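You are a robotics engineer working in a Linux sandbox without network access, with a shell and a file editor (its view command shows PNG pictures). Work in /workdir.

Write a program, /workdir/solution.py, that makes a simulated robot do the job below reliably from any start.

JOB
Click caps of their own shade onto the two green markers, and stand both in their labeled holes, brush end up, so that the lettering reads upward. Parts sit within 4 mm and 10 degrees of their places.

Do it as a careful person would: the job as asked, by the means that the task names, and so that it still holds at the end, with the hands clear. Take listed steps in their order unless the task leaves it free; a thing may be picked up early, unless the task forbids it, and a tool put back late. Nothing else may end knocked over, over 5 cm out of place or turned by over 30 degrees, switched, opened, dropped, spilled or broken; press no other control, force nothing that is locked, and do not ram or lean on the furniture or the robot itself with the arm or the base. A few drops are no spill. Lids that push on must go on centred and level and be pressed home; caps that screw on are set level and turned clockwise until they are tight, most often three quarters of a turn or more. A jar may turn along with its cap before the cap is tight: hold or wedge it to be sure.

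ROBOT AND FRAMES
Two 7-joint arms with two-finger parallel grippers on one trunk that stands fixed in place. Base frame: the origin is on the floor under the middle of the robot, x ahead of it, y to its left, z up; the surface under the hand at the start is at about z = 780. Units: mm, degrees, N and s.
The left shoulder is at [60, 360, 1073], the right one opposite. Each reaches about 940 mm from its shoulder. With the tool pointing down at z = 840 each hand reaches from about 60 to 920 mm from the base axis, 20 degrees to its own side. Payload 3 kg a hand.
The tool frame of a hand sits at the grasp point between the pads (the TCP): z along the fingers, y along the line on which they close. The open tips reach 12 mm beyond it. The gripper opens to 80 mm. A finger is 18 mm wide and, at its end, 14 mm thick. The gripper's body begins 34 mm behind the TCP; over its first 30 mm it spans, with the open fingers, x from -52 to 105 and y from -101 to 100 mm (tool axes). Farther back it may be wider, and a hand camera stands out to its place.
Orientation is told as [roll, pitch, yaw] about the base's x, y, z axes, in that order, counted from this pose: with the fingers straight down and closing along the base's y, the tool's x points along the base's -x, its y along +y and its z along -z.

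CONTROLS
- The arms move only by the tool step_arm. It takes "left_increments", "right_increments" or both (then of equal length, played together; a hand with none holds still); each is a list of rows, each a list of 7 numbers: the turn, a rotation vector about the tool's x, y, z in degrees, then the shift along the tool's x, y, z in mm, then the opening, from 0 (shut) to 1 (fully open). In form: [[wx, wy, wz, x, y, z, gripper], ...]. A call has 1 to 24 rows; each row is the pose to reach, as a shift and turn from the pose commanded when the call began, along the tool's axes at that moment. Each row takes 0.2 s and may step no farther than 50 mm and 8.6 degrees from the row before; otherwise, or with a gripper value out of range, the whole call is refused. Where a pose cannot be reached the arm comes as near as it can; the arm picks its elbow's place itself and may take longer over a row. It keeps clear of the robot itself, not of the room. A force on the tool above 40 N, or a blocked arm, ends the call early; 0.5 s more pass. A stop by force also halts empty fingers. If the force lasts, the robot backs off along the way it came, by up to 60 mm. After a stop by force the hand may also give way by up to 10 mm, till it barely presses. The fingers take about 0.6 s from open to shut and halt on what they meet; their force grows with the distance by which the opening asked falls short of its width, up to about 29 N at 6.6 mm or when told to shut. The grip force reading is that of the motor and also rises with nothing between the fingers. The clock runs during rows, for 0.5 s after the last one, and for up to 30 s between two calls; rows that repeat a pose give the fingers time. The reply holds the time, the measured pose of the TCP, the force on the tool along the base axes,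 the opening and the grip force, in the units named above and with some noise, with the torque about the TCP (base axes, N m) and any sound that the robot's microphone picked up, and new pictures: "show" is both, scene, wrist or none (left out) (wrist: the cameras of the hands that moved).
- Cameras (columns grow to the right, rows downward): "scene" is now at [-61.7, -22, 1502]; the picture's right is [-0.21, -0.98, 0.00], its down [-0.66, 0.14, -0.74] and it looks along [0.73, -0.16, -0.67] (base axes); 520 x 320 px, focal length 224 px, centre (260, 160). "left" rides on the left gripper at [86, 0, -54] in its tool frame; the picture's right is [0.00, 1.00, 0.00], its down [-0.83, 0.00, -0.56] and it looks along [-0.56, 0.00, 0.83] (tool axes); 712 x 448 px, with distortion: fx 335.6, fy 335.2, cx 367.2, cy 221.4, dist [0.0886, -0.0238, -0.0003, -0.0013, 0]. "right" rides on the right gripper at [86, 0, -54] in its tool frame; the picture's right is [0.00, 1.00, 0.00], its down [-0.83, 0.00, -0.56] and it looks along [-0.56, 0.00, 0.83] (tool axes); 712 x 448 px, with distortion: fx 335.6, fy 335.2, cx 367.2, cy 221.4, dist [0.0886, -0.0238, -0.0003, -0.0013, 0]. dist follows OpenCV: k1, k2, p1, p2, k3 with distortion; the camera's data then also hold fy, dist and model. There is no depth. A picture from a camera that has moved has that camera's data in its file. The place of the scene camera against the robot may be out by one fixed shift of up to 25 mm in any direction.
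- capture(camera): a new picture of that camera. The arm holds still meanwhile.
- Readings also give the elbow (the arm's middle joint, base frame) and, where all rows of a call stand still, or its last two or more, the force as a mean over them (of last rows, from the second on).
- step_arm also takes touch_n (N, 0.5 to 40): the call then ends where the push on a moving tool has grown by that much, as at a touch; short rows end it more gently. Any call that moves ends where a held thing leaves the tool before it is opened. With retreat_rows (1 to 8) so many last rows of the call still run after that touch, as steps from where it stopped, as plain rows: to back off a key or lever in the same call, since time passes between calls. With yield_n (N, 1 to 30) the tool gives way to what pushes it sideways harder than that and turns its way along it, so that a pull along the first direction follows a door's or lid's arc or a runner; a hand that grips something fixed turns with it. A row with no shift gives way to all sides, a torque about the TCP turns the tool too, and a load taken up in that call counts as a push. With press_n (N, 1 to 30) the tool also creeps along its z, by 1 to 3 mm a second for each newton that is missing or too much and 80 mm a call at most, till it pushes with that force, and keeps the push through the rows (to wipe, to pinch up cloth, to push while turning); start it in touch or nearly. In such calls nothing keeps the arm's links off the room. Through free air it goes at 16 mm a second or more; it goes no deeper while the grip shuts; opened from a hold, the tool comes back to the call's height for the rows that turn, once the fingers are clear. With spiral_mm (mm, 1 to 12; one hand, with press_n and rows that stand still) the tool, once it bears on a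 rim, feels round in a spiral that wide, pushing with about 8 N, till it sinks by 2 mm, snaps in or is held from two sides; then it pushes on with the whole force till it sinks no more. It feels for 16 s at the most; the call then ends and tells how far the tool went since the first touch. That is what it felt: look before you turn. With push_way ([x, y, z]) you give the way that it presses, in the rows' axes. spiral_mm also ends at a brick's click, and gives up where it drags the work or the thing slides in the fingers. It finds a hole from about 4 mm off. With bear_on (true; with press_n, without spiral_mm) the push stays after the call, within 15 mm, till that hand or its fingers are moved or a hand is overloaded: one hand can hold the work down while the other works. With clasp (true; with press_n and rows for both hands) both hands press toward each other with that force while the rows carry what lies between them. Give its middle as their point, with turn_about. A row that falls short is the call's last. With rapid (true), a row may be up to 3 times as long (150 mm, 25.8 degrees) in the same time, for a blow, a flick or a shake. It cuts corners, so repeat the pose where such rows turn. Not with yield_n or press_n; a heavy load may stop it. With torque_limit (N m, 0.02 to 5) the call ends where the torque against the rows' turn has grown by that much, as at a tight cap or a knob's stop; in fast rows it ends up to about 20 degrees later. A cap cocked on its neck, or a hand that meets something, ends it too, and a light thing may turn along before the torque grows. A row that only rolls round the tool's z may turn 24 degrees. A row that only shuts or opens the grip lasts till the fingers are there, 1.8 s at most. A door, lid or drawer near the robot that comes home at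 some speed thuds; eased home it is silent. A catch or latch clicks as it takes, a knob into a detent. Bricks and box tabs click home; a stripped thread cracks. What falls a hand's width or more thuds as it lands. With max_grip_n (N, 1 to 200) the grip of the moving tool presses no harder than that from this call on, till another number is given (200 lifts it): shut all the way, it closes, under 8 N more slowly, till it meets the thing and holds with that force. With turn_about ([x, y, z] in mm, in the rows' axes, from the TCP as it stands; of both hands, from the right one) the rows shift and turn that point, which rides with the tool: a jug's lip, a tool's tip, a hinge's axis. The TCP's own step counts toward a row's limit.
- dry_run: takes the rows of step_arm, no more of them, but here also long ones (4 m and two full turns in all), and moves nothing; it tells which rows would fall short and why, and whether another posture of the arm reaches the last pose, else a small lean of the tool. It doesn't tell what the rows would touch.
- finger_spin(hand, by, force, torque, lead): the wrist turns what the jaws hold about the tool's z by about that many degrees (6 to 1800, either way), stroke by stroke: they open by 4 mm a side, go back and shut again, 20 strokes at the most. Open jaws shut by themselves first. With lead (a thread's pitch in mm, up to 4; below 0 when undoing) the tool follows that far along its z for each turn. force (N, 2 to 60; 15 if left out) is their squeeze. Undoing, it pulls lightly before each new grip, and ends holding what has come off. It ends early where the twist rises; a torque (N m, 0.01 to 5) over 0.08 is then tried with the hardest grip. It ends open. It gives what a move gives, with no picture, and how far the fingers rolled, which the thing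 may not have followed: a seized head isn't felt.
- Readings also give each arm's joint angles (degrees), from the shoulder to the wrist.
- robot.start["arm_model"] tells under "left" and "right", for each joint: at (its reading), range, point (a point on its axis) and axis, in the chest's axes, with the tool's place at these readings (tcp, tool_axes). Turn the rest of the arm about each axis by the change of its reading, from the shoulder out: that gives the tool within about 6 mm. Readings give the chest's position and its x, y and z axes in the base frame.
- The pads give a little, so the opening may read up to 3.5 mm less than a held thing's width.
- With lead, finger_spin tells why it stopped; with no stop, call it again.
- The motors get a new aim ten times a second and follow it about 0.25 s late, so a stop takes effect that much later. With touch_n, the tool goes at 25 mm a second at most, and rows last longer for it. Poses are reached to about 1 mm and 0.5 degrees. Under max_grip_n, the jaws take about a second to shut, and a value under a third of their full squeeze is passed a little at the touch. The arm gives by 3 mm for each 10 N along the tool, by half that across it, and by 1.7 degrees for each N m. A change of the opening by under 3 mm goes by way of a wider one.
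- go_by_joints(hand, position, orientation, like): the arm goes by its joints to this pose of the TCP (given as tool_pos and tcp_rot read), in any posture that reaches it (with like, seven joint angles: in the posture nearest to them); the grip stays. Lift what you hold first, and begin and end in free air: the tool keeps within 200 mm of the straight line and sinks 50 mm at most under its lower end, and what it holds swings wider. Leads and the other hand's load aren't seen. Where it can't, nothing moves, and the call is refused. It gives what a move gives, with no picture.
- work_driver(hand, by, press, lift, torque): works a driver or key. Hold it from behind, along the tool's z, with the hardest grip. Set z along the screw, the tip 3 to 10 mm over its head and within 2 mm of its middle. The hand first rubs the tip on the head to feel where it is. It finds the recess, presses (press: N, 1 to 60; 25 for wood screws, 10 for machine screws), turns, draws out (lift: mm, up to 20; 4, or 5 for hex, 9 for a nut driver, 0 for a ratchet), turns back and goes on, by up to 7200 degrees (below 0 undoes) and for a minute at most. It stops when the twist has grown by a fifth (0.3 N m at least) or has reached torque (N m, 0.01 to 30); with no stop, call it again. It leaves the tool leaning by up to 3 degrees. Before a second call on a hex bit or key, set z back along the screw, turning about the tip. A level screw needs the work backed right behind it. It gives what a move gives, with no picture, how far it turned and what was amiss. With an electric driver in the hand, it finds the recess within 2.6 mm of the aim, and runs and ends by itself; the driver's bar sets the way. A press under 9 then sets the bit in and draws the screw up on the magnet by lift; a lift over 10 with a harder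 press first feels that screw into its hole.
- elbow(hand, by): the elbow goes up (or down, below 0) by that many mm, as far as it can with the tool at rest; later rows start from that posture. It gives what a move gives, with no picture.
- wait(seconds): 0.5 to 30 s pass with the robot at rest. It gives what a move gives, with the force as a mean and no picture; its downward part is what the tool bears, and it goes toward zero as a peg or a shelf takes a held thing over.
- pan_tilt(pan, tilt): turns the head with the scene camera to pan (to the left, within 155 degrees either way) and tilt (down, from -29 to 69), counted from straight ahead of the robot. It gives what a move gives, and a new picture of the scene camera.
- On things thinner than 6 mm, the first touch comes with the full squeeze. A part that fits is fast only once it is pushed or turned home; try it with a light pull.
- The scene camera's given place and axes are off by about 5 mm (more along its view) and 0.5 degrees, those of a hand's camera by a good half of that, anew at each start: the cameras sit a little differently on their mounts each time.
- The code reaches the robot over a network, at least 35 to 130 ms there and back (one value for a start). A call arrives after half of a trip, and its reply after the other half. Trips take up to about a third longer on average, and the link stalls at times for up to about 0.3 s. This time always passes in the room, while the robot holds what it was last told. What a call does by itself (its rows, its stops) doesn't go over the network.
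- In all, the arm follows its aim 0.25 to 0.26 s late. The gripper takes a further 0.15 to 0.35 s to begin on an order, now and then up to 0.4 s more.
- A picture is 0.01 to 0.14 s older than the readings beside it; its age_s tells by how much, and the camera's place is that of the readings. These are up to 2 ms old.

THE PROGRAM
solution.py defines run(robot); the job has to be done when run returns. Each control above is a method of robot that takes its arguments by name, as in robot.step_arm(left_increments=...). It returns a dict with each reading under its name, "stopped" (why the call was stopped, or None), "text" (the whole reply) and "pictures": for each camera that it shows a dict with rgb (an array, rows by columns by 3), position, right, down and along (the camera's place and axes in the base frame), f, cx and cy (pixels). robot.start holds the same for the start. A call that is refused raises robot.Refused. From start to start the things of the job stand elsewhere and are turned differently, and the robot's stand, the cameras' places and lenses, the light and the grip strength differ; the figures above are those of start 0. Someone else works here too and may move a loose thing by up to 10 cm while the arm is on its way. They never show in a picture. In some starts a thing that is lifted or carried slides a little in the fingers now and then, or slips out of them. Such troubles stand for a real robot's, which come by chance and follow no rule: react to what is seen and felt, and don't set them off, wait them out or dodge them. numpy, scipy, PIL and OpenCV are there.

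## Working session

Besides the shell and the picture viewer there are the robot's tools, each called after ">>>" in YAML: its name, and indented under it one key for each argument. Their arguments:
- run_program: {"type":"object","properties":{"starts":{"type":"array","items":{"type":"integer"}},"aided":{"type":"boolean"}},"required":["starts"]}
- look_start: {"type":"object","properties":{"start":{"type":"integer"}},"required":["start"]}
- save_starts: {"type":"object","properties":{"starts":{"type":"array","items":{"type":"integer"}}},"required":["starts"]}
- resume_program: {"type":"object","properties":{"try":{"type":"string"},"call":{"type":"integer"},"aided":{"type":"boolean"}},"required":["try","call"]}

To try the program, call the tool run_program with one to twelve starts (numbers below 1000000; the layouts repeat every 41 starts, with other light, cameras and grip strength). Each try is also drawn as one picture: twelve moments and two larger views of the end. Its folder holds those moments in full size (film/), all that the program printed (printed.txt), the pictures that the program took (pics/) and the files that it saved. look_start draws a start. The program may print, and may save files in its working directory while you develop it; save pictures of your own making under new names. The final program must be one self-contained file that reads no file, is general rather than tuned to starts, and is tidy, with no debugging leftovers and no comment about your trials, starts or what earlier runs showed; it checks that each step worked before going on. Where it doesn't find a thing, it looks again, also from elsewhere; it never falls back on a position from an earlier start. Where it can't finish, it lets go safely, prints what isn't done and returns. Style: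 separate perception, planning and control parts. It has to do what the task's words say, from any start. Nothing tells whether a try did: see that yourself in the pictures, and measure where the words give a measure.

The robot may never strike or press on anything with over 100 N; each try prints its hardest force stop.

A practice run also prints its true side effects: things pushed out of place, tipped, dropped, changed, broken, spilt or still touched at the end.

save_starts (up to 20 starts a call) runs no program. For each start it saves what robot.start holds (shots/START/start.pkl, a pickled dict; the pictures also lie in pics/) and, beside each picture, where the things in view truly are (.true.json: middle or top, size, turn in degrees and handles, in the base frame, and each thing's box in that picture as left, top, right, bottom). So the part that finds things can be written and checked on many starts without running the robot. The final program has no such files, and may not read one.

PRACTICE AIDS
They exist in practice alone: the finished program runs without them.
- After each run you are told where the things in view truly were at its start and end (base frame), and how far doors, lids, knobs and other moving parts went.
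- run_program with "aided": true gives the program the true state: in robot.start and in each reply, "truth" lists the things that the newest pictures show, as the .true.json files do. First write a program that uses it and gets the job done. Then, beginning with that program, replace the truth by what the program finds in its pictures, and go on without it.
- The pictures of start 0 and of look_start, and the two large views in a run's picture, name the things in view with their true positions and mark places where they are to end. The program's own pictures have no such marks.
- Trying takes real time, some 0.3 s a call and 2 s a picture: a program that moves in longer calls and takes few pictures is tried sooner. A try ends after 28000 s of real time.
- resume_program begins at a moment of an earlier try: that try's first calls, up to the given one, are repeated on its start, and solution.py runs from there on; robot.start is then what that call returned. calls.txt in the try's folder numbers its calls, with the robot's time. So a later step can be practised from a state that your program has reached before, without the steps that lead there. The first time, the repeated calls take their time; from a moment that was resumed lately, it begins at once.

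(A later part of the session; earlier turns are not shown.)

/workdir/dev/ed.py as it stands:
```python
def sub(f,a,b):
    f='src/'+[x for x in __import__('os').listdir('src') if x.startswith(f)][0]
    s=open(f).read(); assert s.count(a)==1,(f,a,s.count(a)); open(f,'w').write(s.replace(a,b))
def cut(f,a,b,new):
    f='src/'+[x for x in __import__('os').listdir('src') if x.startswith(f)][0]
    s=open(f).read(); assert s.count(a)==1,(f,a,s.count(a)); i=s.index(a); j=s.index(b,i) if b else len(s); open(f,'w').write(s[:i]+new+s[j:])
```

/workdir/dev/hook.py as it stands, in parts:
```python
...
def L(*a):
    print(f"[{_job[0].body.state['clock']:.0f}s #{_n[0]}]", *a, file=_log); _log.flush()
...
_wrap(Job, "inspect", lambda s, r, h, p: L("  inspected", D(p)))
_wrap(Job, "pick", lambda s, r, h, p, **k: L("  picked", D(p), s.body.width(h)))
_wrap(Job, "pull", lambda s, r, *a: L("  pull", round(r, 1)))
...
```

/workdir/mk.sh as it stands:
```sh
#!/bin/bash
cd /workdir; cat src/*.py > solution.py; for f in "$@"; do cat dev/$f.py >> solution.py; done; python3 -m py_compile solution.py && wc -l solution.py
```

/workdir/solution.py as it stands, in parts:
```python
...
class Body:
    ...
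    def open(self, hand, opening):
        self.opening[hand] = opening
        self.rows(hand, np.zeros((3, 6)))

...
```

>>> run_program:
  starts: [10,5,8,9,12,13,14,15,17,18]
  aided: true

```text
start 10: the program crashed; ended at 61 s after 20 calls; force stops 0; side effects: marker dark is still touched; picture: runs/024_start10/film.png
truly, at the start (base frame, mm): light green marker middle [647.0, -204.0, 790.0], turned 175.0 degrees; dark green marker middle [801.0, 174.0, 786.0], turned -113.0 degrees; light green brush tip cap middle [659.0, 75.0, 787.0], turned 63.0 degrees; light green fine tip cap middle [819.0, 200.0, 787.0], turned 84.0 degrees; dark green brush tip cap middle [674.0, 163.0, 797.0], turned -77.0 degrees; spray button middle [680.0, 525.0, 892.0], slid to -0.0 (shut 0.0, open 6.0); grid paper pad middle [639.0, -114.0, 782.0], turned -75.0 degrees; stamp cleaner spray middle [680.0, 525.0, 830.0], turned -90.0 degrees; white card panel middle [698.0, -345.0, 780.0]; turtle card strip middle [625.0, -84.0, 784.0]; stamp scrubber middle [675.0, 390.0, 786.0], turned -88.0 degrees; wooden marker stand middle [660.0, 262.0, 803.0], turned -90.0 degrees; square punch lever middle [904.0, -350.0, 833.0], turned to -0.0 degrees (shut 0.0, open 20.0); green card strip middle [690.0, -460.0, 780.0]; star stamp middle [795.0, 455.0, 789.0], turned -70.0 degrees; flower stamp middle [800.0, 375.0, 789.0], turned -100.0 degrees
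truly, at the end (base frame, mm): light green marker middle [647.0, -204.0, 790.0], turned 175.0 degrees; dark green marker middle [801.0, 174.0, 861.0], turned -113.0 degrees; light green brush tip cap middle [659.0, 75.0, 787.0], turned 63.0 degrees; light green fine tip cap middle [819.0, 200.0, 787.0], turned 84.0 degrees; dark green brush tip cap middle [674.0, 163.0, 797.0], turned -77.0 degrees; dark green fine tip cap middle [730.0, 203.0, 862.0], turned 67.0 degrees; thanks stamp middle [795.0, 285.0, 789.0], turned -82.0 degrees; wooden marker stand middle [660.0, 262.0, 803.0], turned -90.0 degrees; black ink pad lid middle [915.0, 255.0, 794.0], turned -86.0 degrees; black ink pad middle [915.0, 255.0, 787.0], turned -86.0 degrees; flower stamp middle [800.0, 375.0, 789.0], turned -100.0 degrees; turtle stamp middle [894.0, 21.0, 789.0], turned -40.0 degrees; stamp scrubber middle [675.0, 390.0, 786.0], turned -88.0 degrees; gold ink pad lid middle [920.0, 375.0, 794.0], turned -93.0 degrees; gold ink pad middle [920.0, 375.0, 787.0], turned -93.0 degrees; blue card blank middle [1022.0, 85.0, 780.0]
truly, parts that move: spray button slides from 0 (shut) to 6 (open) mm: -0 at the start, -0 to -0 on the way, -0 at the end; square punch lever turns from 0 (shut) to 20 (open) degrees: -0 at the start, -0 to -0 on the way, -0 at the end
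Traceback (most recent call last):
  File "solution.py", line 1871, in run
    try: _job[0].run()
         ~~~~~~~~~~~^^
  File "solution.py", line 1426, in run
    self.attempt(self.survey if self.world.missing(self.shades) else self.step)
    ~~~~~~~~~~~~^^^^^^^^^^^^^^^^^^^^^^^^^^^^^^^^^^^^^^^^^^^^^^^^^^^^^^^^^^^^^^^
  File "solution.py", line 1431, in attempt
    action(*arguments)
    ~~~~~~^^^^^^^^^^^^
  File "solution.py", line 1824, in g
    try: r = f(self, *a, **k)
             ~^^^^^^^^^^^^^^^
  File "solution.py", line 1453, in step
    return self.work_on_caps(marker)
           ~~~~~~~~~~~~~~~~~^^^^^^^^
  File "solution.py", line 1481, in work_on_caps
    return self.bring_near(marker)
           ~~~~~~~~~~~~~~~^^^^^^^^
  File "solution.py", line 1824, in g
    try: r = f(self, *a, **k)
             ~^^^^^^^^^^^^^^^
  File "solution.py", line 1500, in bring_near
    self.pick(hand, thing, "move")
    ~~~~~~~~~^^^^^^^^^^^^^^^^^^^^^
  File "solution.py", line 1828, in g
    if after: after(self, r, *a, **k)
              ~~~~~^^^^^^^^^^^^^^^^^^
TypeError: <lambda>() takes 4 positional arguments but 5 were given

start 5: the program crashed; ended at 129 s after 44 calls; force stops 0; side effects: marker dark is still touched; picture: runs/024_start5/film.png
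truly, at the start (base frame, mm): light green marker middle [626.0, -296.0, 790.0], turned 157.0 degrees; dark green marker middle [661.0, -13.0, 786.0], turned -127.0 degrees; light green brush tip cap middle [723.0, -33.0, 787.0], turned 45.0 degrees; light green fine tip cap middle [720.0, 47.0, 787.0], turned 84.0 degrees; dark green brush tip cap middle [535.0, 8.0, 797.0], turned -92.0 degrees; spray button middle [580.0, 375.0, 892.0], slid to -0.0 (shut 0.0, open 6.0); grid paper pad middle [646.0, -208.0, 782.0], turned -92.0 degrees; stamp scrubber middle [575.0, 240.0, 786.0], turned -88.0 degrees; wooden marker stand middle [560.0, 112.0, 803.0], turned -90.0 degrees; stamp cleaner spray middle [580.0, 375.0, 830.0], turned -90.0 degrees; turtle card strip middle [642.0, -175.0, 784.0]; flower stamp middle [700.0, 225.0, 789.0], turned -100.0 degrees; thanks stamp middle [695.0, 135.0, 789.0], turned -82.0 degrees; star stamp middle [695.0, 305.0, 789.0], turned -70.0 degrees; white card panel middle [598.0, -495.0, 780.0]; dark green fine tip cap middle [600.0, 33.0, 787.0], turned 53.0 degrees
truly, at the end (base frame, mm): light green marker middle [626.0, -296.0, 790.0], turned 157.0 degrees; dark green marker middle [660.0, -14.0, 860.0], turned -127.0 degrees; light green brush tip cap middle [723.0, -33.0, 787.0], turned 45.0 degrees; light green fine tip cap middle [720.0, 47.0, 787.0], turned 84.0 degrees; dark green fine tip cap middle [599.0, 33.0, 854.0], turned 53.0 degrees; thanks stamp middle [695.0, 135.0, 789.0], turned -82.0 degrees; wooden marker stand middle [560.0, 112.0, 803.0], turned -90.0 degrees; turtle card strip middle [642.0, -175.0, 784.0]; turtle stamp middle [794.0, -129.0, 789.0], turned -40.0 degrees; black ink pad lid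 middle [815.0, 105.0, 794.0], turned -86.0 degrees; black ink pad middle [815.0, 105.0, 787.0], turned -86.0 degrees; grid paper pad middle [646.0, -208.0, 782.0], turned -92.0 degrees; flower stamp middle [700.0, 225.0, 789.0], turned -100.0 degrees; blue card blank middle [922.0, -65.0, 780.0]; stamp scrubber middle [575.0, 240.0, 786.0], turned -88.0 degrees; gold ink pad lid middle [820.0, 225.0, 794.0], turned -93.0 degrees
truly, parts that move: spray button slides from 0 (shut) to 6 (open) mm: -0 at the start, -0 to -0 on the way, -0 at the end; turtle stamp case lid turns from 0 (shut) to 178 (open) degrees: -0 at the start, -0 to -0 on the way, -0 at the end; square punch lever turns from 0 (shut) to 20 (open) degrees: -0 at the start, -0 to -0 on the way, -0 at the end; square punch ram slides from 0 (shut) to 8 (open) mm: -0 at the start, -0 to -0 on the way, -0 at the end; stamp press lid turns from 0 (shut) to 178 (open) degrees: -0 at the start, -0 to -0 on the way, -0 at the end
Traceback (most recent call last):
  File "solution.py", line 1871, in run
    try: _job[0].run()
         ~~~~~~~~~~~^^
  File "solution.py", line 1426, in run
    self.attempt(self.survey if self.world.missing(self.shades) else self.step)
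    ~~~~~~~~~~~~^^^^^^^^^^^^^^^^^^^^^^^^^^^^^^^^^^^^^^^^^^^^^^^^^^^^^^^^^^^^^^^
  File "solution.py", line 1431, in attempt
    action(*arguments)
    ~~~~~~^^^^^^^^^^^^
  File "solution.py", line 1824, in g
    try: r = f(self, *a, **k)
             ~^^^^^^^^^^^^^^^
  File "solution.py", line 1453, in step
    return self.work_on_caps(marker)
           ~~~~~~~~~~~~~~~~~^^^^^^^^
  File "solution.py", line 1484, in work_on_caps
    return self.pick(OTHER[hand], cap, "cap") if holder else self.pick(hand, marker, "cap")
                                                             ~~~~~~~~~^^^^^^^^^^^^^^^^^^^^^
  File "solution.py", line 1828, in g
    if after: after(self, r, *a, **k)
              ~~~~~^^^^^^^^^^^^^^^^^^
TypeError: <lambda>() takes 4 positional arguments but 5 were given

start 8: the program crashed; ended at 70 s after 24 calls; force stops 0; side effects: marker dark is still touched; picture: runs/024_start8/film.png
truly, at the start (base frame, mm): light green marker middle [632.0, -231.0, 790.0], turned 174.0 degrees; dark green marker middle [724.0, 88.0, 786.0], turned -129.0 degrees; light green brush tip cap middle [649.0, 48.0, 787.0], turned 62.0 degrees; light green fine tip cap middle [795.0, 108.0, 787.0], turned 66.0 degrees; dark green brush tip cap middle [599.0, 113.0, 797.0], turned -93.0 degrees; wooden marker stand middle [610.0, 212.0, 803.0], turned -90.0 degrees; turtle card strip middle [612.0, -110.0, 784.0]; grid paper pad middle [626.0, -141.0, 782.0], turned -76.0 degrees; spray button middle [630.0, 475.0, 892.0], slid to -0.0 (shut 0.0, open 6.0); stamp scrubber middle [625.0, 340.0, 786.0], turned -88.0 degrees; dark green fine tip cap middle [664.0, 137.0, 787.0], turned 51.0 degrees; thanks stamp middle [745.0, 235.0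, 789.0], turned -82.0 degrees; stamp cleaner spray middle [630.0, 475.0, 830.0], turned -90.0 degrees; flower stamp middle [750.0, 325.0, 789.0], turned -100.0 degrees; turtle stamp middle [844.0, -29.0, 789.0], turned -40.0 degrees; white card panel middle [648.0, -395.0, 780.0]
truly, at the end (base frame, mm): light green marker middle [632.0, -231.0, 790.0], turned 174.0 degrees; dark green marker middle [724.0, 88.0, 860.0], turned -129.0 degrees; light green brush tip cap middle [649.0, 48.0, 787.0], turned 62.0 degrees; light green fine tip cap middle [795.0, 108.0, 787.0], turned 66.0 degrees; dark green fine tip cap middle [665.0, 136.0, 861.0], turned 51.0 degrees; thanks stamp middle [745.0, 235.0, 789.0], turned -82.0 degrees; turtle stamp middle [844.0, -29.0, 789.0], turned -40.0 degrees; wooden marker stand middle [610.0, 212.0, 803.0], turned -90.0 degrees; black ink pad lid middle [865.0, 205.0, 794.0], turned -86.0 degrees; black ink pad middle [865.0, 205.0, 787.0], turned -86.0 degrees; turtle card strip middle [612.0, -110.0, 784.0]; flower stamp middle [750.0, 325.0, 789.0], turned -100.0 degrees; grid paper pad middle [626.0, -141.0, 782.0], turned -76.0 degrees; blue card blank middle [972.0, 35.0, 780.0]; stamp scrubber middle [625.0, 340.0, 786.0], turned -88.0 degrees; gold ink pad lid middle [870.0, 325.0, 794.0], turned -93.0 degrees
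truly, parts that move: spray button slides from 0 (shut) to 6 (open) mm: -0 at the start, -0 to -0 on the way, -0 at the end; turtle stamp case lid turns from 0 (shut) to 178 (open) degrees: -0 at the start, -0 to -0 on the way, -0 at the end; square punch lever turns from 0 (shut) to 20 (open) degrees: -0 at the start, -0 to -0 on the way, -0 at the end
Traceback (most recent call last):
  File "solution.py", line 1871, in run
    try: _job[0].run()
         ~~~~~~~~~~~^^
  File "solution.py", line 1426, in run
    self.attempt(self.survey if self.world.missing(self.shades) else self.step)
    ~~~~~~~~~~~~^^^^^^^^^^^^^^^^^^^^^^^^^^^^^^^^^^^^^^^^^^^^^^^^^^^^^^^^^^^^^^^
  File "solution.py", line 1431, in attempt
    action(*arguments)
    ~~~~~~^^^^^^^^^^^^
  File "solution.py", line 1824, in g
    try: r = f(self, *a, **k)
             ~^^^^^^^^^^^^^^^
  File "solution.py", line 1453, in step
    return self.work_on_caps(marker)
           ~~~~~~~~~~~~~~~~~^^^^^^^^
  File "solution.py", line 1484, in work_on_caps
    return self.pick(OTHER[hand], cap, "cap") if holder else self.pick(hand, marker, "cap")
                                                             ~~~~~~~~~^^^^^^^^^^^^^^^^^^^^^
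  File "solution.py", line 1828, in g
    if after: after(self, r, *a, **k)
              ~~~~~^^^^^^^^^^^^^^^^^^
TypeError: <lambda>() takes 4 positional arguments but 5 were given

start 9: the program crashed; ended at 104 s after 36 calls; force stops 0; side effects: marker dark is still touched; picture: runs/024_start9/film.png
truly, at the start (base frame, mm): light green marker middle [487.0, -183.0, 790.0], turned 174.0 degrees; dark green marker middle [621.0, 128.0, 786.0], turned -126.0 degrees; light green brush tip cap middle [505.0, 97.0, 787.0], turned 62.0 degrees; light green fine tip cap middle [572.0, 239.0, 787.0], turned 87.0 degrees; dark green brush tip cap middle [495.0, 145.0, 797.0], turned -90.0 degrees; turtle stamp case lid middle [789.0, -129.0, 794.0], turned to -0.0 degrees (shut 0.0, open 178.0); turtle stamp case middle [789.0, -124.0, 784.0], turned -92.0 degrees; square punch lever middle [754.0, -350.0, 833.0], turned to -0.0 degrees (shut 0.0, open 20.0); wooden marker stand middle [510.0, 262.0, 803.0], turned -90.0 degrees; turtle stamp middle [744.0, 21.0, 789.0], turned -40.0 degrees; spray button middle [530.0, 525.0, 892.0], slid to -0.0 (shut 0.0, open 6.0); square punch ram middle [728.0, -350.0, 814.0], slid to -0.0 (shut 0.0, open 8.0); grid paper pad middle [481.0, -93.0, 782.0], turned -76.0 degrees; stamp scrubber middle [525.0, 390.0, 786.0], turned -88.0 degrees; square punch middle [755.0, -350.0, 803.0], turned -90.0 degrees; pink card offcut middle [855.0, -275.0, 780.0]
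truly, at the end (base frame, mm): light green marker middle [487.0, -183.0, 790.0], turned 174.0 degrees; dark green marker middle [622.0, 128.0, 862.0], turned -125.0 degrees; light green brush tip cap middle [505.0, 97.0, 787.0], turned 62.0 degrees; dark green brush tip cap middle [495.0, 145.0, 797.0], turned -90.0 degrees; dark green fine tip cap middle [559.0, 173.0, 862.0], turned 55.0 degrees; thanks stamp middle [645.0, 285.0, 789.0], turned -82.0 degrees; turtle stamp middle [744.0, 21.0, 789.0], turned -40.0 degrees; wooden marker stand middle [510.0, 262.0, 803.0], turned -90.0 degrees; black ink pad lid middle [765.0, 255.0, 794.0], turned -86.0 degrees; black ink pad middle [765.0, 255.0, 787.0], turned -86.0 degrees; turtle card strip middle [468.0, -62.0, 784.0]; flower stamp middle [650.0, 375.0, 789.0], turned -100.0 degrees; blue card blank middle [872.0, 85.0, 780.0]; grid paper pad middle [481.0, -93.0, 782.0], turned -76.0 degrees; green card strip middle [540.0, -460.0, 780.0]; stamp scrubber middle [525.0, 390.0, 786.0], turned -88.0 degrees
truly, parts that move: turtle stamp case lid turns from 0 (shut) to 178 (open) degrees: -0 at the start, -0 to -0 on the way, -0 at the end; square punch lever turns from 0 (shut) to 20 (open) degrees: -0 at the start, -0 to -0 on the way, -0 at the end; spray button slides from 0 (shut) to 6 (open) mm: -0 at the start, -0 to -0 on the way, -0 at the end; square punch ram slides from 0 (shut) to 8 (open) mm: -0 at the start, -0 to -0 on the way, -0 at the end
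Traceback (most recent call last):
  File "solution.py", line 1871, in run
    try: _job[0].run()
         ~~~~~~~~~~~^^
  File "solution.py", line 1426, in run
    self.attempt(self.survey if self.world.missing(self.shades) else self.step)
    ~~~~~~~~~~~~^^^^^^^^^^^^^^^^^^^^^^^^^^^^^^^^^^^^^^^^^^^^^^^^^^^^^^^^^^^^^^^
  File "solution.py", line 1431, in attempt
    action(*arguments)
    ~~~~~~^^^^^^^^^^^^
  File "solution.py", line 1824, in g
    try: r = f(self, *a, **k)
             ~^^^^^^^^^^^^^^^
  File "solution.py", line 1453, in step
    return self.work_on_caps(marker)
           ~~~~~~~~~~~~~~~~~^^^^^^^^
  File "solution.py", line 1484, in work_on_caps
    return self.pick(OTHER[hand], cap, "cap") if holder else self.pick(hand, marker, "cap")
                                                             ~~~~~~~~~^^^^^^^^^^^^^^^^^^^^^
  File "solution.py", line 1828, in g
    if after: after(self, r, *a, **k)
              ~~~~~^^^^^^^^^^^^^^^^^^
TypeError: <lambda>() takes 4 positional arguments but 5 were given

start 12: the program crashed; ended at 72 s after 24 calls; force stops 0; side effects: marker dark is still touched; picture: runs/024_start12/film.png
truly, at the start (base frame, mm): light green marker middle [633.0, -208.0, 790.0], turned 177.0 degrees; dark green marker middle [710.0, 141.0, 786.0], turned -123.0 degrees; light green brush tip cap middle [634.0, 72.0, 787.0], turned 65.0 degrees; light green fine tip cap middle [749.0, 94.0, 787.0], turned 90.0 degrees; dark green brush tip cap middle [583.0, 154.0, 797.0], turned -88.0 degrees; wooden marker stand middle [610.0, 262.0, 803.0], turned -90.0 degrees; spray button middle [630.0, 525.0, 892.0], slid to -0.0 (shut 0.0, open 6.0); stamp scrubber middle [625.0, 390.0, 786.0], turned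 -88.0 degrees; thanks stamp middle [745.0, 285.0, 789.0], turned -82.0 degrees; dark green fine tip cap middle [646.0, 184.0, 787.0], turned 57.0 degrees; flower stamp middle [750.0, 375.0, 789.0], turned -100.0 degrees; turtle card strip middle [606.0, -89.0, 784.0]; stamp cleaner spray middle [630.0, 525.0, 830.0], turned -90.0 degrees; grid paper pad middle [621.0, -119.0, 782.0], turned -72.0 degrees; star stamp middle [745.0, 455.0, 789.0], turned -70.0 degrees; black ink pad lid middle [865.0, 255.0, 794.0], turned -86.0 degrees
truly, at the end (base frame, mm): light green marker middle [633.0, -208.0, 790.0], turned 177.0 degrees; dark green marker middle [710.0, 141.0, 861.0], turned -124.0 degrees; light green brush tip cap middle [634.0, 72.0, 787.0], turned 65.0 degrees; light green fine tip cap middle [749.0, 94.0, 787.0], turned 90.0 degrees; dark green fine tip cap middle [646.0, 184.0, 861.0], turned 56.0 degrees; thanks stamp middle [745.0, 285.0, 789.0], turned -82.0 degrees; wooden marker stand middle [610.0, 262.0, 803.0], turned -90.0 degrees; turtle stamp middle [844.0, 21.0, 789.0], turned -40.0 degrees; black ink pad lid middle [865.0, 255.0, 794.0], turned -86.0 degrees; black ink pad middle [865.0, 255.0, 787.0], turned -86.0 degrees; flower stamp middle [750.0, 375.0, 789.0], turned -100.0 degrees; turtle card strip middle [606.0, -89.0, 784.0]; stamp scrubber middle [625.0, 390.0, 786.0], turned -88.0 degrees; blue card blank middle [972.0, 85.0, 780.0]; grid paper pad middle [621.0, -119.0, 782.0], turned -72.0 degrees; green card strip middle [640.0, -460.0, 780.0]
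truly, parts that move: spray button slides from 0 (shut) to 6 (open) mm: -0 at the start, -0 to -0 on the way, -0 at the end; square punch lever turns from 0 (shut) to 20 (open) degrees: -0 at the start, -0 to -0 on the way, -0 at the end; turtle stamp case lid turns from 0 (shut) to 178 (open) degrees: -0 at the start, -0 to -0 on the way, -0 at the end
Traceback (most recent call last):
  File "solution.py", line 1871, in run
    try: _job[0].run()
         ~~~~~~~~~~~^^
  File "solution.py", line 1426, in run
    self.attempt(self.survey if self.world.missing(self.shades) else self.step)
    ~~~~~~~~~~~~^^^^^^^^^^^^^^^^^^^^^^^^^^^^^^^^^^^^^^^^^^^^^^^^^^^^^^^^^^^^^^^
  File "solution.py", line 1431, in attempt
    action(*arguments)
    ~~~~~~^^^^^^^^^^^^
  File "solution.py", line 1824, in g
    try: r = f(self, *a, **k)
             ~^^^^^^^^^^^^^^^
  File "solution.py", line 1453, in step
    return self.work_on_caps(marker)
           ~~~~~~~~~~~~~~~~~^^^^^^^^
  File "solution.py", line 1484, in work_on_caps
    return self.pick(OTHER[hand], cap, "cap") if holder else self.pick(hand, marker, "cap")
                                                             ~~~~~~~~~^^^^^^^^^^^^^^^^^^^^^
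  File "solution.py", line 1828, in g
    if after: after(self, r, *a, **k)
              ~~~~~^^^^^^^^^^^^^^^^^^
TypeError: <lambda>() takes 4 positional arguments but 5 were given

start 13: the program crashed; ended at 68 s after 23 calls; force stops 0; side effects: marker dark is still touched; picture: runs/024_start13/film.png
truly, at the start (base frame, mm): light green marker middle [564.0, -304.0, 790.0], turned 141.0 degrees; dark green marker middle [651.0, -16.0, 786.0], turned -129.0 degrees; light green brush tip cap middle [729.0, -78.0, 787.0], turned 29.0 degrees; light green fine tip cap middle [715.0, 13.0, 787.0], turned 64.0 degrees; dark green brush tip cap middle [526.0, 8.0, 797.0], turned -93.0 degrees; grid paper pad middle [607.0, -225.0, 782.0], turned -109.0 degrees; turtle card strip middle [612.0, -192.0, 784.0]; spray button middle [580.0, 375.0, 892.0], slid to -0.0 (shut 0.0, open 6.0); wooden marker stand middle [560.0, 112.0, 803.0], turned -90.0 degrees; stamp scrubber middle [575.0, 240.0, 786.0], turned -88.0 degrees; thanks stamp middle [695.0, 135.0, 789.0], turned -82.0 degrees; dark green fine tip cap middle [591.0, 32.0, 787.0], turned 51.0 degrees; stamp cleaner spray middle [580.0, 375.0, 830.0], turned -90.0 degrees; flower stamp middle [700.0, 225.0, 789.0], turned -100.0 degrees; white card panel middle [598.0, -495.0, 780.0]; star stamp middle [695.0, 305.0, 789.0], turned -70.0 degrees
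truly, at the end (base frame, mm): light green marker middle [564.0, -304.0, 790.0], turned 141.0 degrees; dark green marker middle [651.0, -14.0, 861.0], turned -129.0 degrees; light green brush tip cap middle [729.0, -78.0, 787.0], turned 29.0 degrees; light green fine tip cap middle [715.0, 13.0, 787.0], turned 64.0 degrees; dark green brush tip cap middle [526.0, 8.0, 797.0], turned -93.0 degrees; dark green fine tip cap middle [591.0, 34.0, 861.0], turned 51.0 degrees; wooden marker stand middle [560.0, 112.0, 803.0], turned -90.0 degrees; thanks stamp middle [695.0, 135.0, 789.0], turned -82.0 degrees; turtle stamp middle [794.0, -129.0, 789.0], turned -40.0 degrees; turtle card strip middle [612.0, -192.0, 784.0]; black ink pad lid middle [815.0, 105.0, 794.0], turned -86.0 degrees; black ink pad middle [815.0, 105.0, 787.0], turned -86.0 degrees; grid paper pad middle [607.0, -225.0, 782.0], turned -109.0 degrees; flower stamp middle [700.0, 225.0, 789.0], turned -100.0 degrees; stamp scrubber middle [575.0, 240.0, 786.0], turned -88.0 degrees; blue card blank middle [922.0, -65.0, 780.0]
truly, parts that move: spray button slides from 0 (shut) to 6 (open) mm: -0 at the start, -0 to -0 on the way, -0 at the end; turtle stamp case lid turns from 0 (shut) to 178 (open) degrees: -0 at the start, -0 to -0 on the way, -0 at the end
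Traceback (most recent call last):
  File "solution.py", line 1871, in run
    try: _job[0].run()
         ~~~~~~~~~~~^^
  File "solution.py", line 1426, in run
    self.attempt(self.survey if self.world.missing(self.shades) else self.step)
    ~~~~~~~~~~~~^^^^^^^^^^^^^^^^^^^^^^^^^^^^^^^^^^^^^^^^^^^^^^^^^^^^^^^^^^^^^^^
  File "solution.py", line 1431, in attempt
    action(*arguments)
    ~~~~~~^^^^^^^^^^^^
  File "solution.py", line 1824, in g
    try: r = f(self, *a, **k)
             ~^^^^^^^^^^^^^^^
  File "solution.py", line 1453, in step
    return self.work_on_caps(marker)
           ~~~~~~~~~~~~~~~~~^^^^^^^^
  File "solution.py", line 1484, in work_on_caps
    return self.pick(OTHER[hand], cap, "cap") if holder else self.pick(hand, marker, "cap")
                                                             ~~~~~~~~~^^^^^^^^^^^^^^^^^^^^^
  File "solution.py", line 1828, in g
    if after: after(self, r, *a, **k)
              ~~~~~^^^^^^^^^^^^^^^^^^
TypeError: <lambda>() takes 4 positional arguments but 5 were given

start 14: the program crashed; ended at 66 s after 24 calls; force stops 0; side effects: marker dark is still touched; picture: runs/024_start14/film.png
truly, at the start (base frame, mm): light green marker middle [593.0, -152.0, 790.0], turned 148.0 degrees; dark green marker middle [716.0, 182.0, 786.0], turned -125.0 degrees; light green brush tip cap middle [731.0, 92.0, 787.0], turned 36.0 degrees; light green fine tip cap middle [757.0, 250.0, 787.0], turned 37.0 degrees; dark green brush tip cap middle [589.0, 198.0, 797.0], turned -89.0 degrees; spray button middle [630.0, 575.0, 892.0], slid to -0.0 (shut 0.0, open 6.0); wooden marker stand middle [610.0, 312.0, 803.0], turned -90.0 degrees; stamp scrubber middle [625.0, 440.0, 786.0], turned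 -88.0 degrees; stamp cleaner spray middle [630.0, 575.0, 830.0], turned -90.0 degrees; flower stamp middle [750.0, 425.0, 789.0], turned -100.0 degrees; thanks stamp middle [745.0, 335.0, 789.0], turned -82.0 degrees; star stamp middle [745.0, 505.0, 789.0], turned -70.0 degrees; dark green fine tip cap middle [653.0, 226.0, 787.0], turned 55.0 degrees; turtle card strip middle [628.0, -35.0, 784.0]; grid paper pad middle [627.0, -68.0, 782.0], turned -102.0 degrees; gift box lid middle [625.0, 740.0, 816.0], turned -84.0 degrees
truly, at the end (base frame, mm): light green marker middle [593.0, -152.0, 790.0], turned 148.0 degrees; dark green marker middle [715.0, 183.0, 861.0], turned -125.0 degrees; light green brush tip cap middle [731.0, 92.0, 787.0], turned 36.0 degrees; light green fine tip cap middle [757.0, 250.0, 787.0], turned 37.0 degrees; dark green fine tip cap middle [652.0, 227.0, 861.0], turned 55.0 degrees; thanks stamp middle [745.0, 335.0, 789.0], turned -82.0 degrees; wooden marker stand middle [610.0, 312.0, 803.0], turned -90.0 degrees; turtle stamp middle [844.0, 71.0, 789.0], turned -40.0 degrees; black ink pad lid middle [865.0, 305.0, 794.0], turned -86.0 degrees; black ink pad middle [865.0, 305.0, 787.0], turned -86.0 degrees; turtle card strip middle [628.0, -35.0, 784.0]; flower stamp middle [750.0, 425.0, 789.0], turned -100.0 degrees; blue card blank middle [972.0, 135.0, 780.0]; grid paper pad middle [627.0, -68.0, 782.0], turned -102.0 degrees; green card strip middle [640.0, -410.0, 780.0]; stamp scrubber middle [625.0, 440.0, 786.0], turned -88.0 degrees
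truly, parts that move: spray button slides from 0 (shut) to 6 (open) mm: -0 at the start, -0 to -0 on the way, -0 at the end; square punch lever turns from 0 (shut) to 20 (open) degrees: -0 at the start, -0 to -0 on the way, -0 at the end; turtle stamp case lid turns from 0 (shut) to 178 (open) degrees: -0 at the start, -0 to -0 on the way, -0 at the end
Traceback (most recent call last):
  File "solution.py", line 1871, in run
    try: _job[0].run()
         ~~~~~~~~~~~^^
  File "solution.py", line 1426, in run
    self.attempt(self.survey if self.world.missing(self.shades) else self.step)
    ~~~~~~~~~~~~^^^^^^^^^^^^^^^^^^^^^^^^^^^^^^^^^^^^^^^^^^^^^^^^^^^^^^^^^^^^^^^
  File "solution.py", line 1431, in attempt
    action(*arguments)
    ~~~~~~^^^^^^^^^^^^
  File "solution.py", line 1824, in g
    try: r = f(self, *a, **k)
             ~^^^^^^^^^^^^^^^
  File "solution.py", line 1453, in step
    return self.work_on_caps(marker)
           ~~~~~~~~~~~~~~~~~^^^^^^^^
  File "solution.py", line 1484, in work_on_caps
    return self.pick(OTHER[hand], cap, "cap") if holder else self.pick(hand, marker, "cap")
                                                             ~~~~~~~~~^^^^^^^^^^^^^^^^^^^^^
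  File "solution.py", line 1828, in g
    if after: after(self, r, *a, **k)
              ~~~~~^^^^^^^^^^^^^^^^^^
TypeError: <lambda>() takes 4 positional arguments but 5 were given

start 15: the program crashed; ended at 68 s after 24 calls; force stops 0; side effects: marker dark is still touched; picture: runs/024_start15/film.png
truly, at the start (base frame, mm): light green marker middle [633.0, -219.0, 790.0], turned 173.0 degrees; dark green marker middle [729.0, 85.0, 786.0], turned -126.0 degrees; light green brush tip cap middle [656.0, 60.0, 787.0], turned 61.0 degrees; light green fine tip cap middle [754.0, 125.0, 787.0], turned 46.0 degrees; dark green brush tip cap middle [603.0, 105.0, 797.0], turned -91.0 degrees; spray button middle [630.0, 475.0, 892.0], slid to -0.0 (shut 0.0, open 6.0); wooden marker stand middle [610.0, 212.0, 803.0], turned -90.0 degrees; stamp scrubber middle [625.0, 340.0, 786.0], turned -88.0 degrees; stamp cleaner spray middle [630.0, 475.0, 830.0], turned -90.0 degrees; thanks stamp middle [745.0, 235.0, 789.0], turned -82.0 degrees; flower stamp middle [750.0, 325.0, 789.0], turned -100.0 degrees; dark green fine tip cap middle [668.0, 131.0, 787.0], turned 54.0 degrees; star stamp middle [745.0, 405.0, 789.0], turned -70.0 degrees; grid paper pad middle [629.0, -129.0, 782.0], turned -77.0 degrees; turtle card strip middle [616.0, -98.0, 784.0]; gold ink pad lid middle [870.0, 325.0, 794.0], turned -93.0 degrees
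truly, at the end (base frame, mm): light green marker middle [633.0, -219.0, 790.0], turned 173.0 degrees; dark green marker middle [730.0, 88.0, 863.0], turned -127.0 degrees; light green brush tip cap middle [656.0, 60.0, 787.0], turned 61.0 degrees; light green fine tip cap middle [754.0, 125.0, 787.0], turned 46.0 degrees; dark green fine tip cap middle [668.0, 133.0, 863.0], turned 53.0 degrees; thanks stamp middle [745.0, 235.0, 789.0], turned -82.0 degrees; turtle stamp middle [844.0, -29.0, 789.0], turned -40.0 degrees; wooden marker stand middle [610.0, 212.0, 803.0], turned -90.0 degrees; black ink pad lid middle [865.0, 205.0, 794.0], turned -86.0 degrees; black ink pad middle [865.0, 205.0, 787.0], turned -86.0 degrees; turtle card strip middle [616.0, -98.0, 784.0]; flower stamp middle [750.0, 325.0, 789.0], turned -100.0 degrees; grid paper pad middle [629.0, -129.0, 782.0], turned -77.0 degrees; blue card blank middle [972.0, 35.0, 780.0]; gold ink pad lid middle [870.0, 325.0, 794.0], turned -93.0 degrees; stamp scrubber middle [625.0, 340.0, 786.0], turned -88.0 degrees
truly, parts that move: spray button slides from 0 (shut) to 6 (open) mm: -0 at the start, -0 to -0 on the way, -0 at the end; turtle stamp case lid turns from 0 (shut) to 178 (open) degrees: -0 at the start, -0 to -0 on the way, -0 at the end; square punch lever turns from 0 (shut) to 20 (open) degrees: -0 at the start, -0 to -0 on the way, -0 at the end
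Traceback (most recent call last):
  File "solution.py", line 1871, in run
    try: _job[0].run()
         ~~~~~~~~~~~^^
  File "solution.py", line 1426, in run
    self.attempt(self.survey if self.world.missing(self.shades) else self.step)
    ~~~~~~~~~~~~^^^^^^^^^^^^^^^^^^^^^^^^^^^^^^^^^^^^^^^^^^^^^^^^^^^^^^^^^^^^^^^
  File "solution.py", line 1431, in attempt
    action(*arguments)
    ~~~~~~^^^^^^^^^^^^
  File "solution.py", line 1824, in g
    try: r = f(self, *a, **k)
             ~^^^^^^^^^^^^^^^
  File "solution.py", line 1453, in step
    return self.work_on_caps(marker)
           ~~~~~~~~~~~~~~~~~^^^^^^^^
  File "solution.py", line 1484, in work_on_caps
    return self.pick(OTHER[hand], cap, "cap") if holder else self.pick(hand, marker, "cap")
                                                             ~~~~~~~~~^^^^^^^^^^^^^^^^^^^^^
  File "solution.py", line 1828, in g
    if after: after(self, r, *a, **k)
              ~~~~~^^^^^^^^^^^^^^^^^^
TypeError: <lambda>() takes 4 positional arguments but 5 were given

start 17: the program crashed; ended at 76 s after 26 calls; force stops 0; side effects: marker dark is still touched; picture: runs/024_start17/film.png
truly, at the start (base frame, mm): light green marker middle [624.0, -204.0, 790.0], turned 139.0 degrees; dark green marker middle [787.0, 85.0, 786.0], turned -126.0 degrees; light green brush tip cap middle [800.0, 13.0, 787.0], turned 27.0 degrees; light green fine tip cap middle [803.0, 135.0, 787.0], turned 43.0 degrees; dark green brush tip cap middle [661.0, 103.0, 797.0], turned -91.0 degrees; grid paper pad middle [672.0, -128.0, 782.0], turned -111.0 degrees; turtle card strip middle [678.0, -95.0, 784.0]; white card panel middle [698.0, -395.0, 780.0]; spray button middle [680.0, 475.0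, 892.0], slid to -0.0 (shut 0.0, open 6.0); wooden marker stand middle [660.0, 212.0, 803.0], turned -90.0 degrees; stamp scrubber middle [675.0, 340.0, 786.0], turned -88.0 degrees; green card strip middle [690.0, -510.0, 780.0]; stamp cleaner spray middle [680.0, 475.0, 830.0], turned -90.0 degrees; square punch lever middle [904.0, -400.0, 833.0], turned to -0.0 degrees (shut 0.0, open 20.0); turtle stamp middle [894.0, -29.0, 789.0], turned -40.0 degrees; turtle stamp case lid middle [939.0, -179.0, 794.0], turned to -0.0 degrees (shut 0.0, open 178.0)
truly, at the end (base frame, mm): light green marker middle [624.0, -204.0, 790.0], turned 139.0 degrees; dark green marker middle [786.0, 85.0, 862.0], turned -126.0 degrees; light green brush tip cap middle [800.0, 13.0, 787.0], turned 27.0 degrees; light green fine tip cap middle [803.0, 135.0, 787.0], turned 43.0 degrees; dark green brush tip cap middle [661.0, 103.0, 797.0], turned -91.0 degrees; dark green fine tip cap middle [725.0, 130.0, 862.0], turned 54.0 degrees; thanks stamp middle [795.0, 235.0, 789.0], turned -82.0 degrees; turtle stamp middle [894.0, -29.0, 789.0], turned -40.0 degrees; black ink pad lid middle [915.0, 205.0, 794.0], turned -86.0 degrees; black ink pad middle [915.0, 205.0, 787.0], turned -86.0 degrees; wooden marker stand middle [660.0, 212.0, 803.0], turned -90.0 degrees; turtle card strip middle [678.0, -95.0, 784.0]; blue card blank middle [1022.0, 35.0, 780.0]; flower stamp middle [800.0, 325.0, 789.0], turned -100.0 degrees; grid paper pad middle [672.0, -128.0, 782.0], turned -111.0 degrees; gold ink pad lid middle [920.0, 325.0, 794.0], turned -93.0 degrees
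truly, parts that move: spray button slides from 0 (shut) to 6 (open) mm: -0 at the start, -0 to -0 on the way, -0 at the end; square punch lever turns from 0 (shut) to 20 (open) degrees: -0 at the start, -0 to -0 on the way, -0 at the end; turtle stamp case lid turns from 0 (shut) to 178 (open) degrees: -0 at the start, -0 to -0 on the way, -0 at the end
Traceback (most recent call last):
  File "solution.py", line 1871, in run
    try: _job[0].run()
         ~~~~~~~~~~~^^
  File "solution.py", line 1426, in run
    self.attempt(self.survey if self.world.missing(self.shades) else self.step)
    ~~~~~~~~~~~~^^^^^^^^^^^^^^^^^^^^^^^^^^^^^^^^^^^^^^^^^^^^^^^^^^^^^^^^^^^^^^^
  File "solution.py", line 1431, in attempt
    action(*arguments)
    ~~~~~~^^^^^^^^^^^^
  File "solution.py", line 1824, in g
    try: r = f(self, *a, **k)
             ~^^^^^^^^^^^^^^^
  File "solution.py", line 1453, in step
    return self.work_on_caps(marker)
           ~~~~~~~~~~~~~~~~~^^^^^^^^
  File "solution.py", line 1484, in work_on_caps
    return self.pick(OTHER[hand], cap, "cap") if holder else self.pick(hand, marker, "cap")
                                                             ~~~~~~~~~^^^^^^^^^^^^^^^^^^^^^
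  File "solution.py", line 1828, in g
    if after: after(self, r, *a, **k)
              ~~~~~^^^^^^^^^^^^^^^^^^
TypeError: <lambda>() takes 4 positional arguments but 5 were given

start 18: the program crashed; ended at 109 s after 36 calls; force stops 0; side effects: marker dark is still touched; picture: runs/024_start18/film.png
truly, at the start (base frame, mm): light green marker middle [533.0, -304.0, 790.0], turned 166.0 degrees; dark green marker middle [603.0, 50.0, 786.0], turned -120.0 degrees; light green brush tip cap middle [588.0, -30.0, 787.0], turned 54.0 degrees; light green fine tip cap middle [682.0, 63.0, 787.0], turned 46.0 degrees; dark green brush tip cap middle [476.0, 54.0, 797.0], turned -84.0 degrees; wooden marker stand middle [510.0, 162.0, 803.0], turned -90.0 degrees; spray button middle [530.0, 425.0, 892.0], slid to -0.0 (shut 0.0, open 6.0); stamp scrubber middle [525.0, 290.0, 786.0], turned -88.0 degrees; dark green fine tip cap middle [537.0, 88.0, 787.0], turned 60.0 degrees; thanks stamp middle [645.0, 185.0, 789.0], turned -82.0 degrees; stamp cleaner spray middle [530.0, 425.0, 830.0], turned -90.0 degrees; flower stamp middle [650.0, 275.0, 789.0], turned -100.0 degrees; star stamp middle [645.0, 355.0, 789.0], turned -70.0 degrees; grid paper pad middle [540.0, -214.0, 782.0], turned -83.0 degrees; square punch lever middle [754.0, -450.0, 833.0], turned to -0.0 degrees (shut 0.0, open 20.0); turtle card strip middle [530.0, -182.0, 784.0]
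truly, at the end (base frame, mm): light green marker middle [533.0, -304.0, 790.0], turned 166.0 degrees; dark green marker middle [603.0, 51.0, 862.0], turned -120.0 degrees; light green brush tip cap middle [588.0, -30.0, 787.0], turned 54.0 degrees; light green fine tip cap middle [682.0, 63.0, 787.0], turned 46.0 degrees; dark green fine tip cap middle [536.0, 89.0, 862.0], turned 60.0 degrees; thanks stamp middle [645.0, 185.0, 789.0], turned -82.0 degrees; wooden marker stand middle [510.0, 162.0, 803.0], turned -90.0 degrees; turtle stamp middle [744.0, -79.0, 789.0], turned -40.0 degrees; black ink pad lid middle [765.0, 155.0, 794.0], turned -86.0 degrees; black ink pad middle [765.0, 155.0, 787.0], turned -86.0 degrees; flower stamp middle [650.0, 275.0, 789.0], turned -100.0 degrees; turtle card strip middle [530.0, -182.0, 784.0]; stamp scrubber middle [525.0, 290.0, 786.0], turned -88.0 degrees; grid paper pad middle [540.0, -214.0, 782.0], turned -83.0 degrees; blue card blank middle [872.0, -15.0, 780.0]; gold ink pad lid middle [770.0, 275.0, 794.0], turned -93.0 degrees
truly, parts that move: spray button slides from 0 (shut) to 6 (open) mm: -0 at the start, -0 to -0 on the way, -0 at the end; square punch lever turns from 0 (shut) to 20 (open) degrees: -0 at the start, -0 to -0 on the way, -0 at the end; turtle stamp case lid turns from 0 (shut) to 178 (open) degrees: -0 at the start, -0 to -0 on the way, -0 at the end; square punch ram slides from 0 (shut) to 8 (open) mm: -0 at the start, -0 to -0 on the way, -0 at the end
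Traceback (most recent call last):
  File "solution.py", line 1871, in run
    try: _job[0].run()
         ~~~~~~~~~~~^^
  File "solution.py", line 1426, in run
    self.attempt(self.survey if self.world.missing(self.shades) else self.step)
    ~~~~~~~~~~~~^^^^^^^^^^^^^^^^^^^^^^^^^^^^^^^^^^^^^^^^^^^^^^^^^^^^^^^^^^^^^^^
  File "solution.py", line 1431, in attempt
    action(*arguments)
    ~~~~~~^^^^^^^^^^^^
  File "solution.py", line 1824, in g
    try: r = f(self, *a, **k)
             ~^^^^^^^^^^^^^^^
  File "solution.py", line 1453, in step
    return self.work_on_caps(marker)
           ~~~~~~~~~~~~~~~~~^^^^^^^^
  File "solution.py", line 1484, in work_on_caps
    return self.pick(OTHER[hand], cap, "cap") if holder else self.pick(hand, marker, "cap")
                                                             ~~~~~~~~~^^^^^^^^^^^^^^^^^^^^^
  File "solution.py", line 1828, in g
    if after: after(self, r, *a, **k)
              ~~~~~^^^^^^^^^^^^^^^^^^
TypeError: <lambda>() takes 4 positional arguments but 5 were given
```

```bash
cd /workdir && sed -i 's/lambda s, r, h, p, \*\*k: L("  picked"/lambda s, r, h, p, *a: L("  picked"/' dev/hook.py && python3 - <<'EOF'
exec(open('dev/ed.py').read())
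sub('d2','''        try:
            action(*arguments)
        except (Setback, self.body.robot.Refused, ValueError) as setback:
''','''        """Whatever cuts an action short, a refused call too, the job goes on from what is then known."""
        try:
            action(*arguments)
        except Exception as setback:
''')
s=open('dev/hook.py').read()
s=s.replace('''            raise
        if after''','''            raise
        except Exception as e:
            if not getattr(e, "logged", 0): e.logged = 1; L("!! SETBACK ERROR", traceback.format_exc())
            raise
        if after''')
open('dev/hook.py','w').write(s)
EOF
./mk.sh hook; python3 -m pyflakes solution.py 2>&1 | head
```

```text
1893 solution.py
python3.13: No module named pyflakes
```

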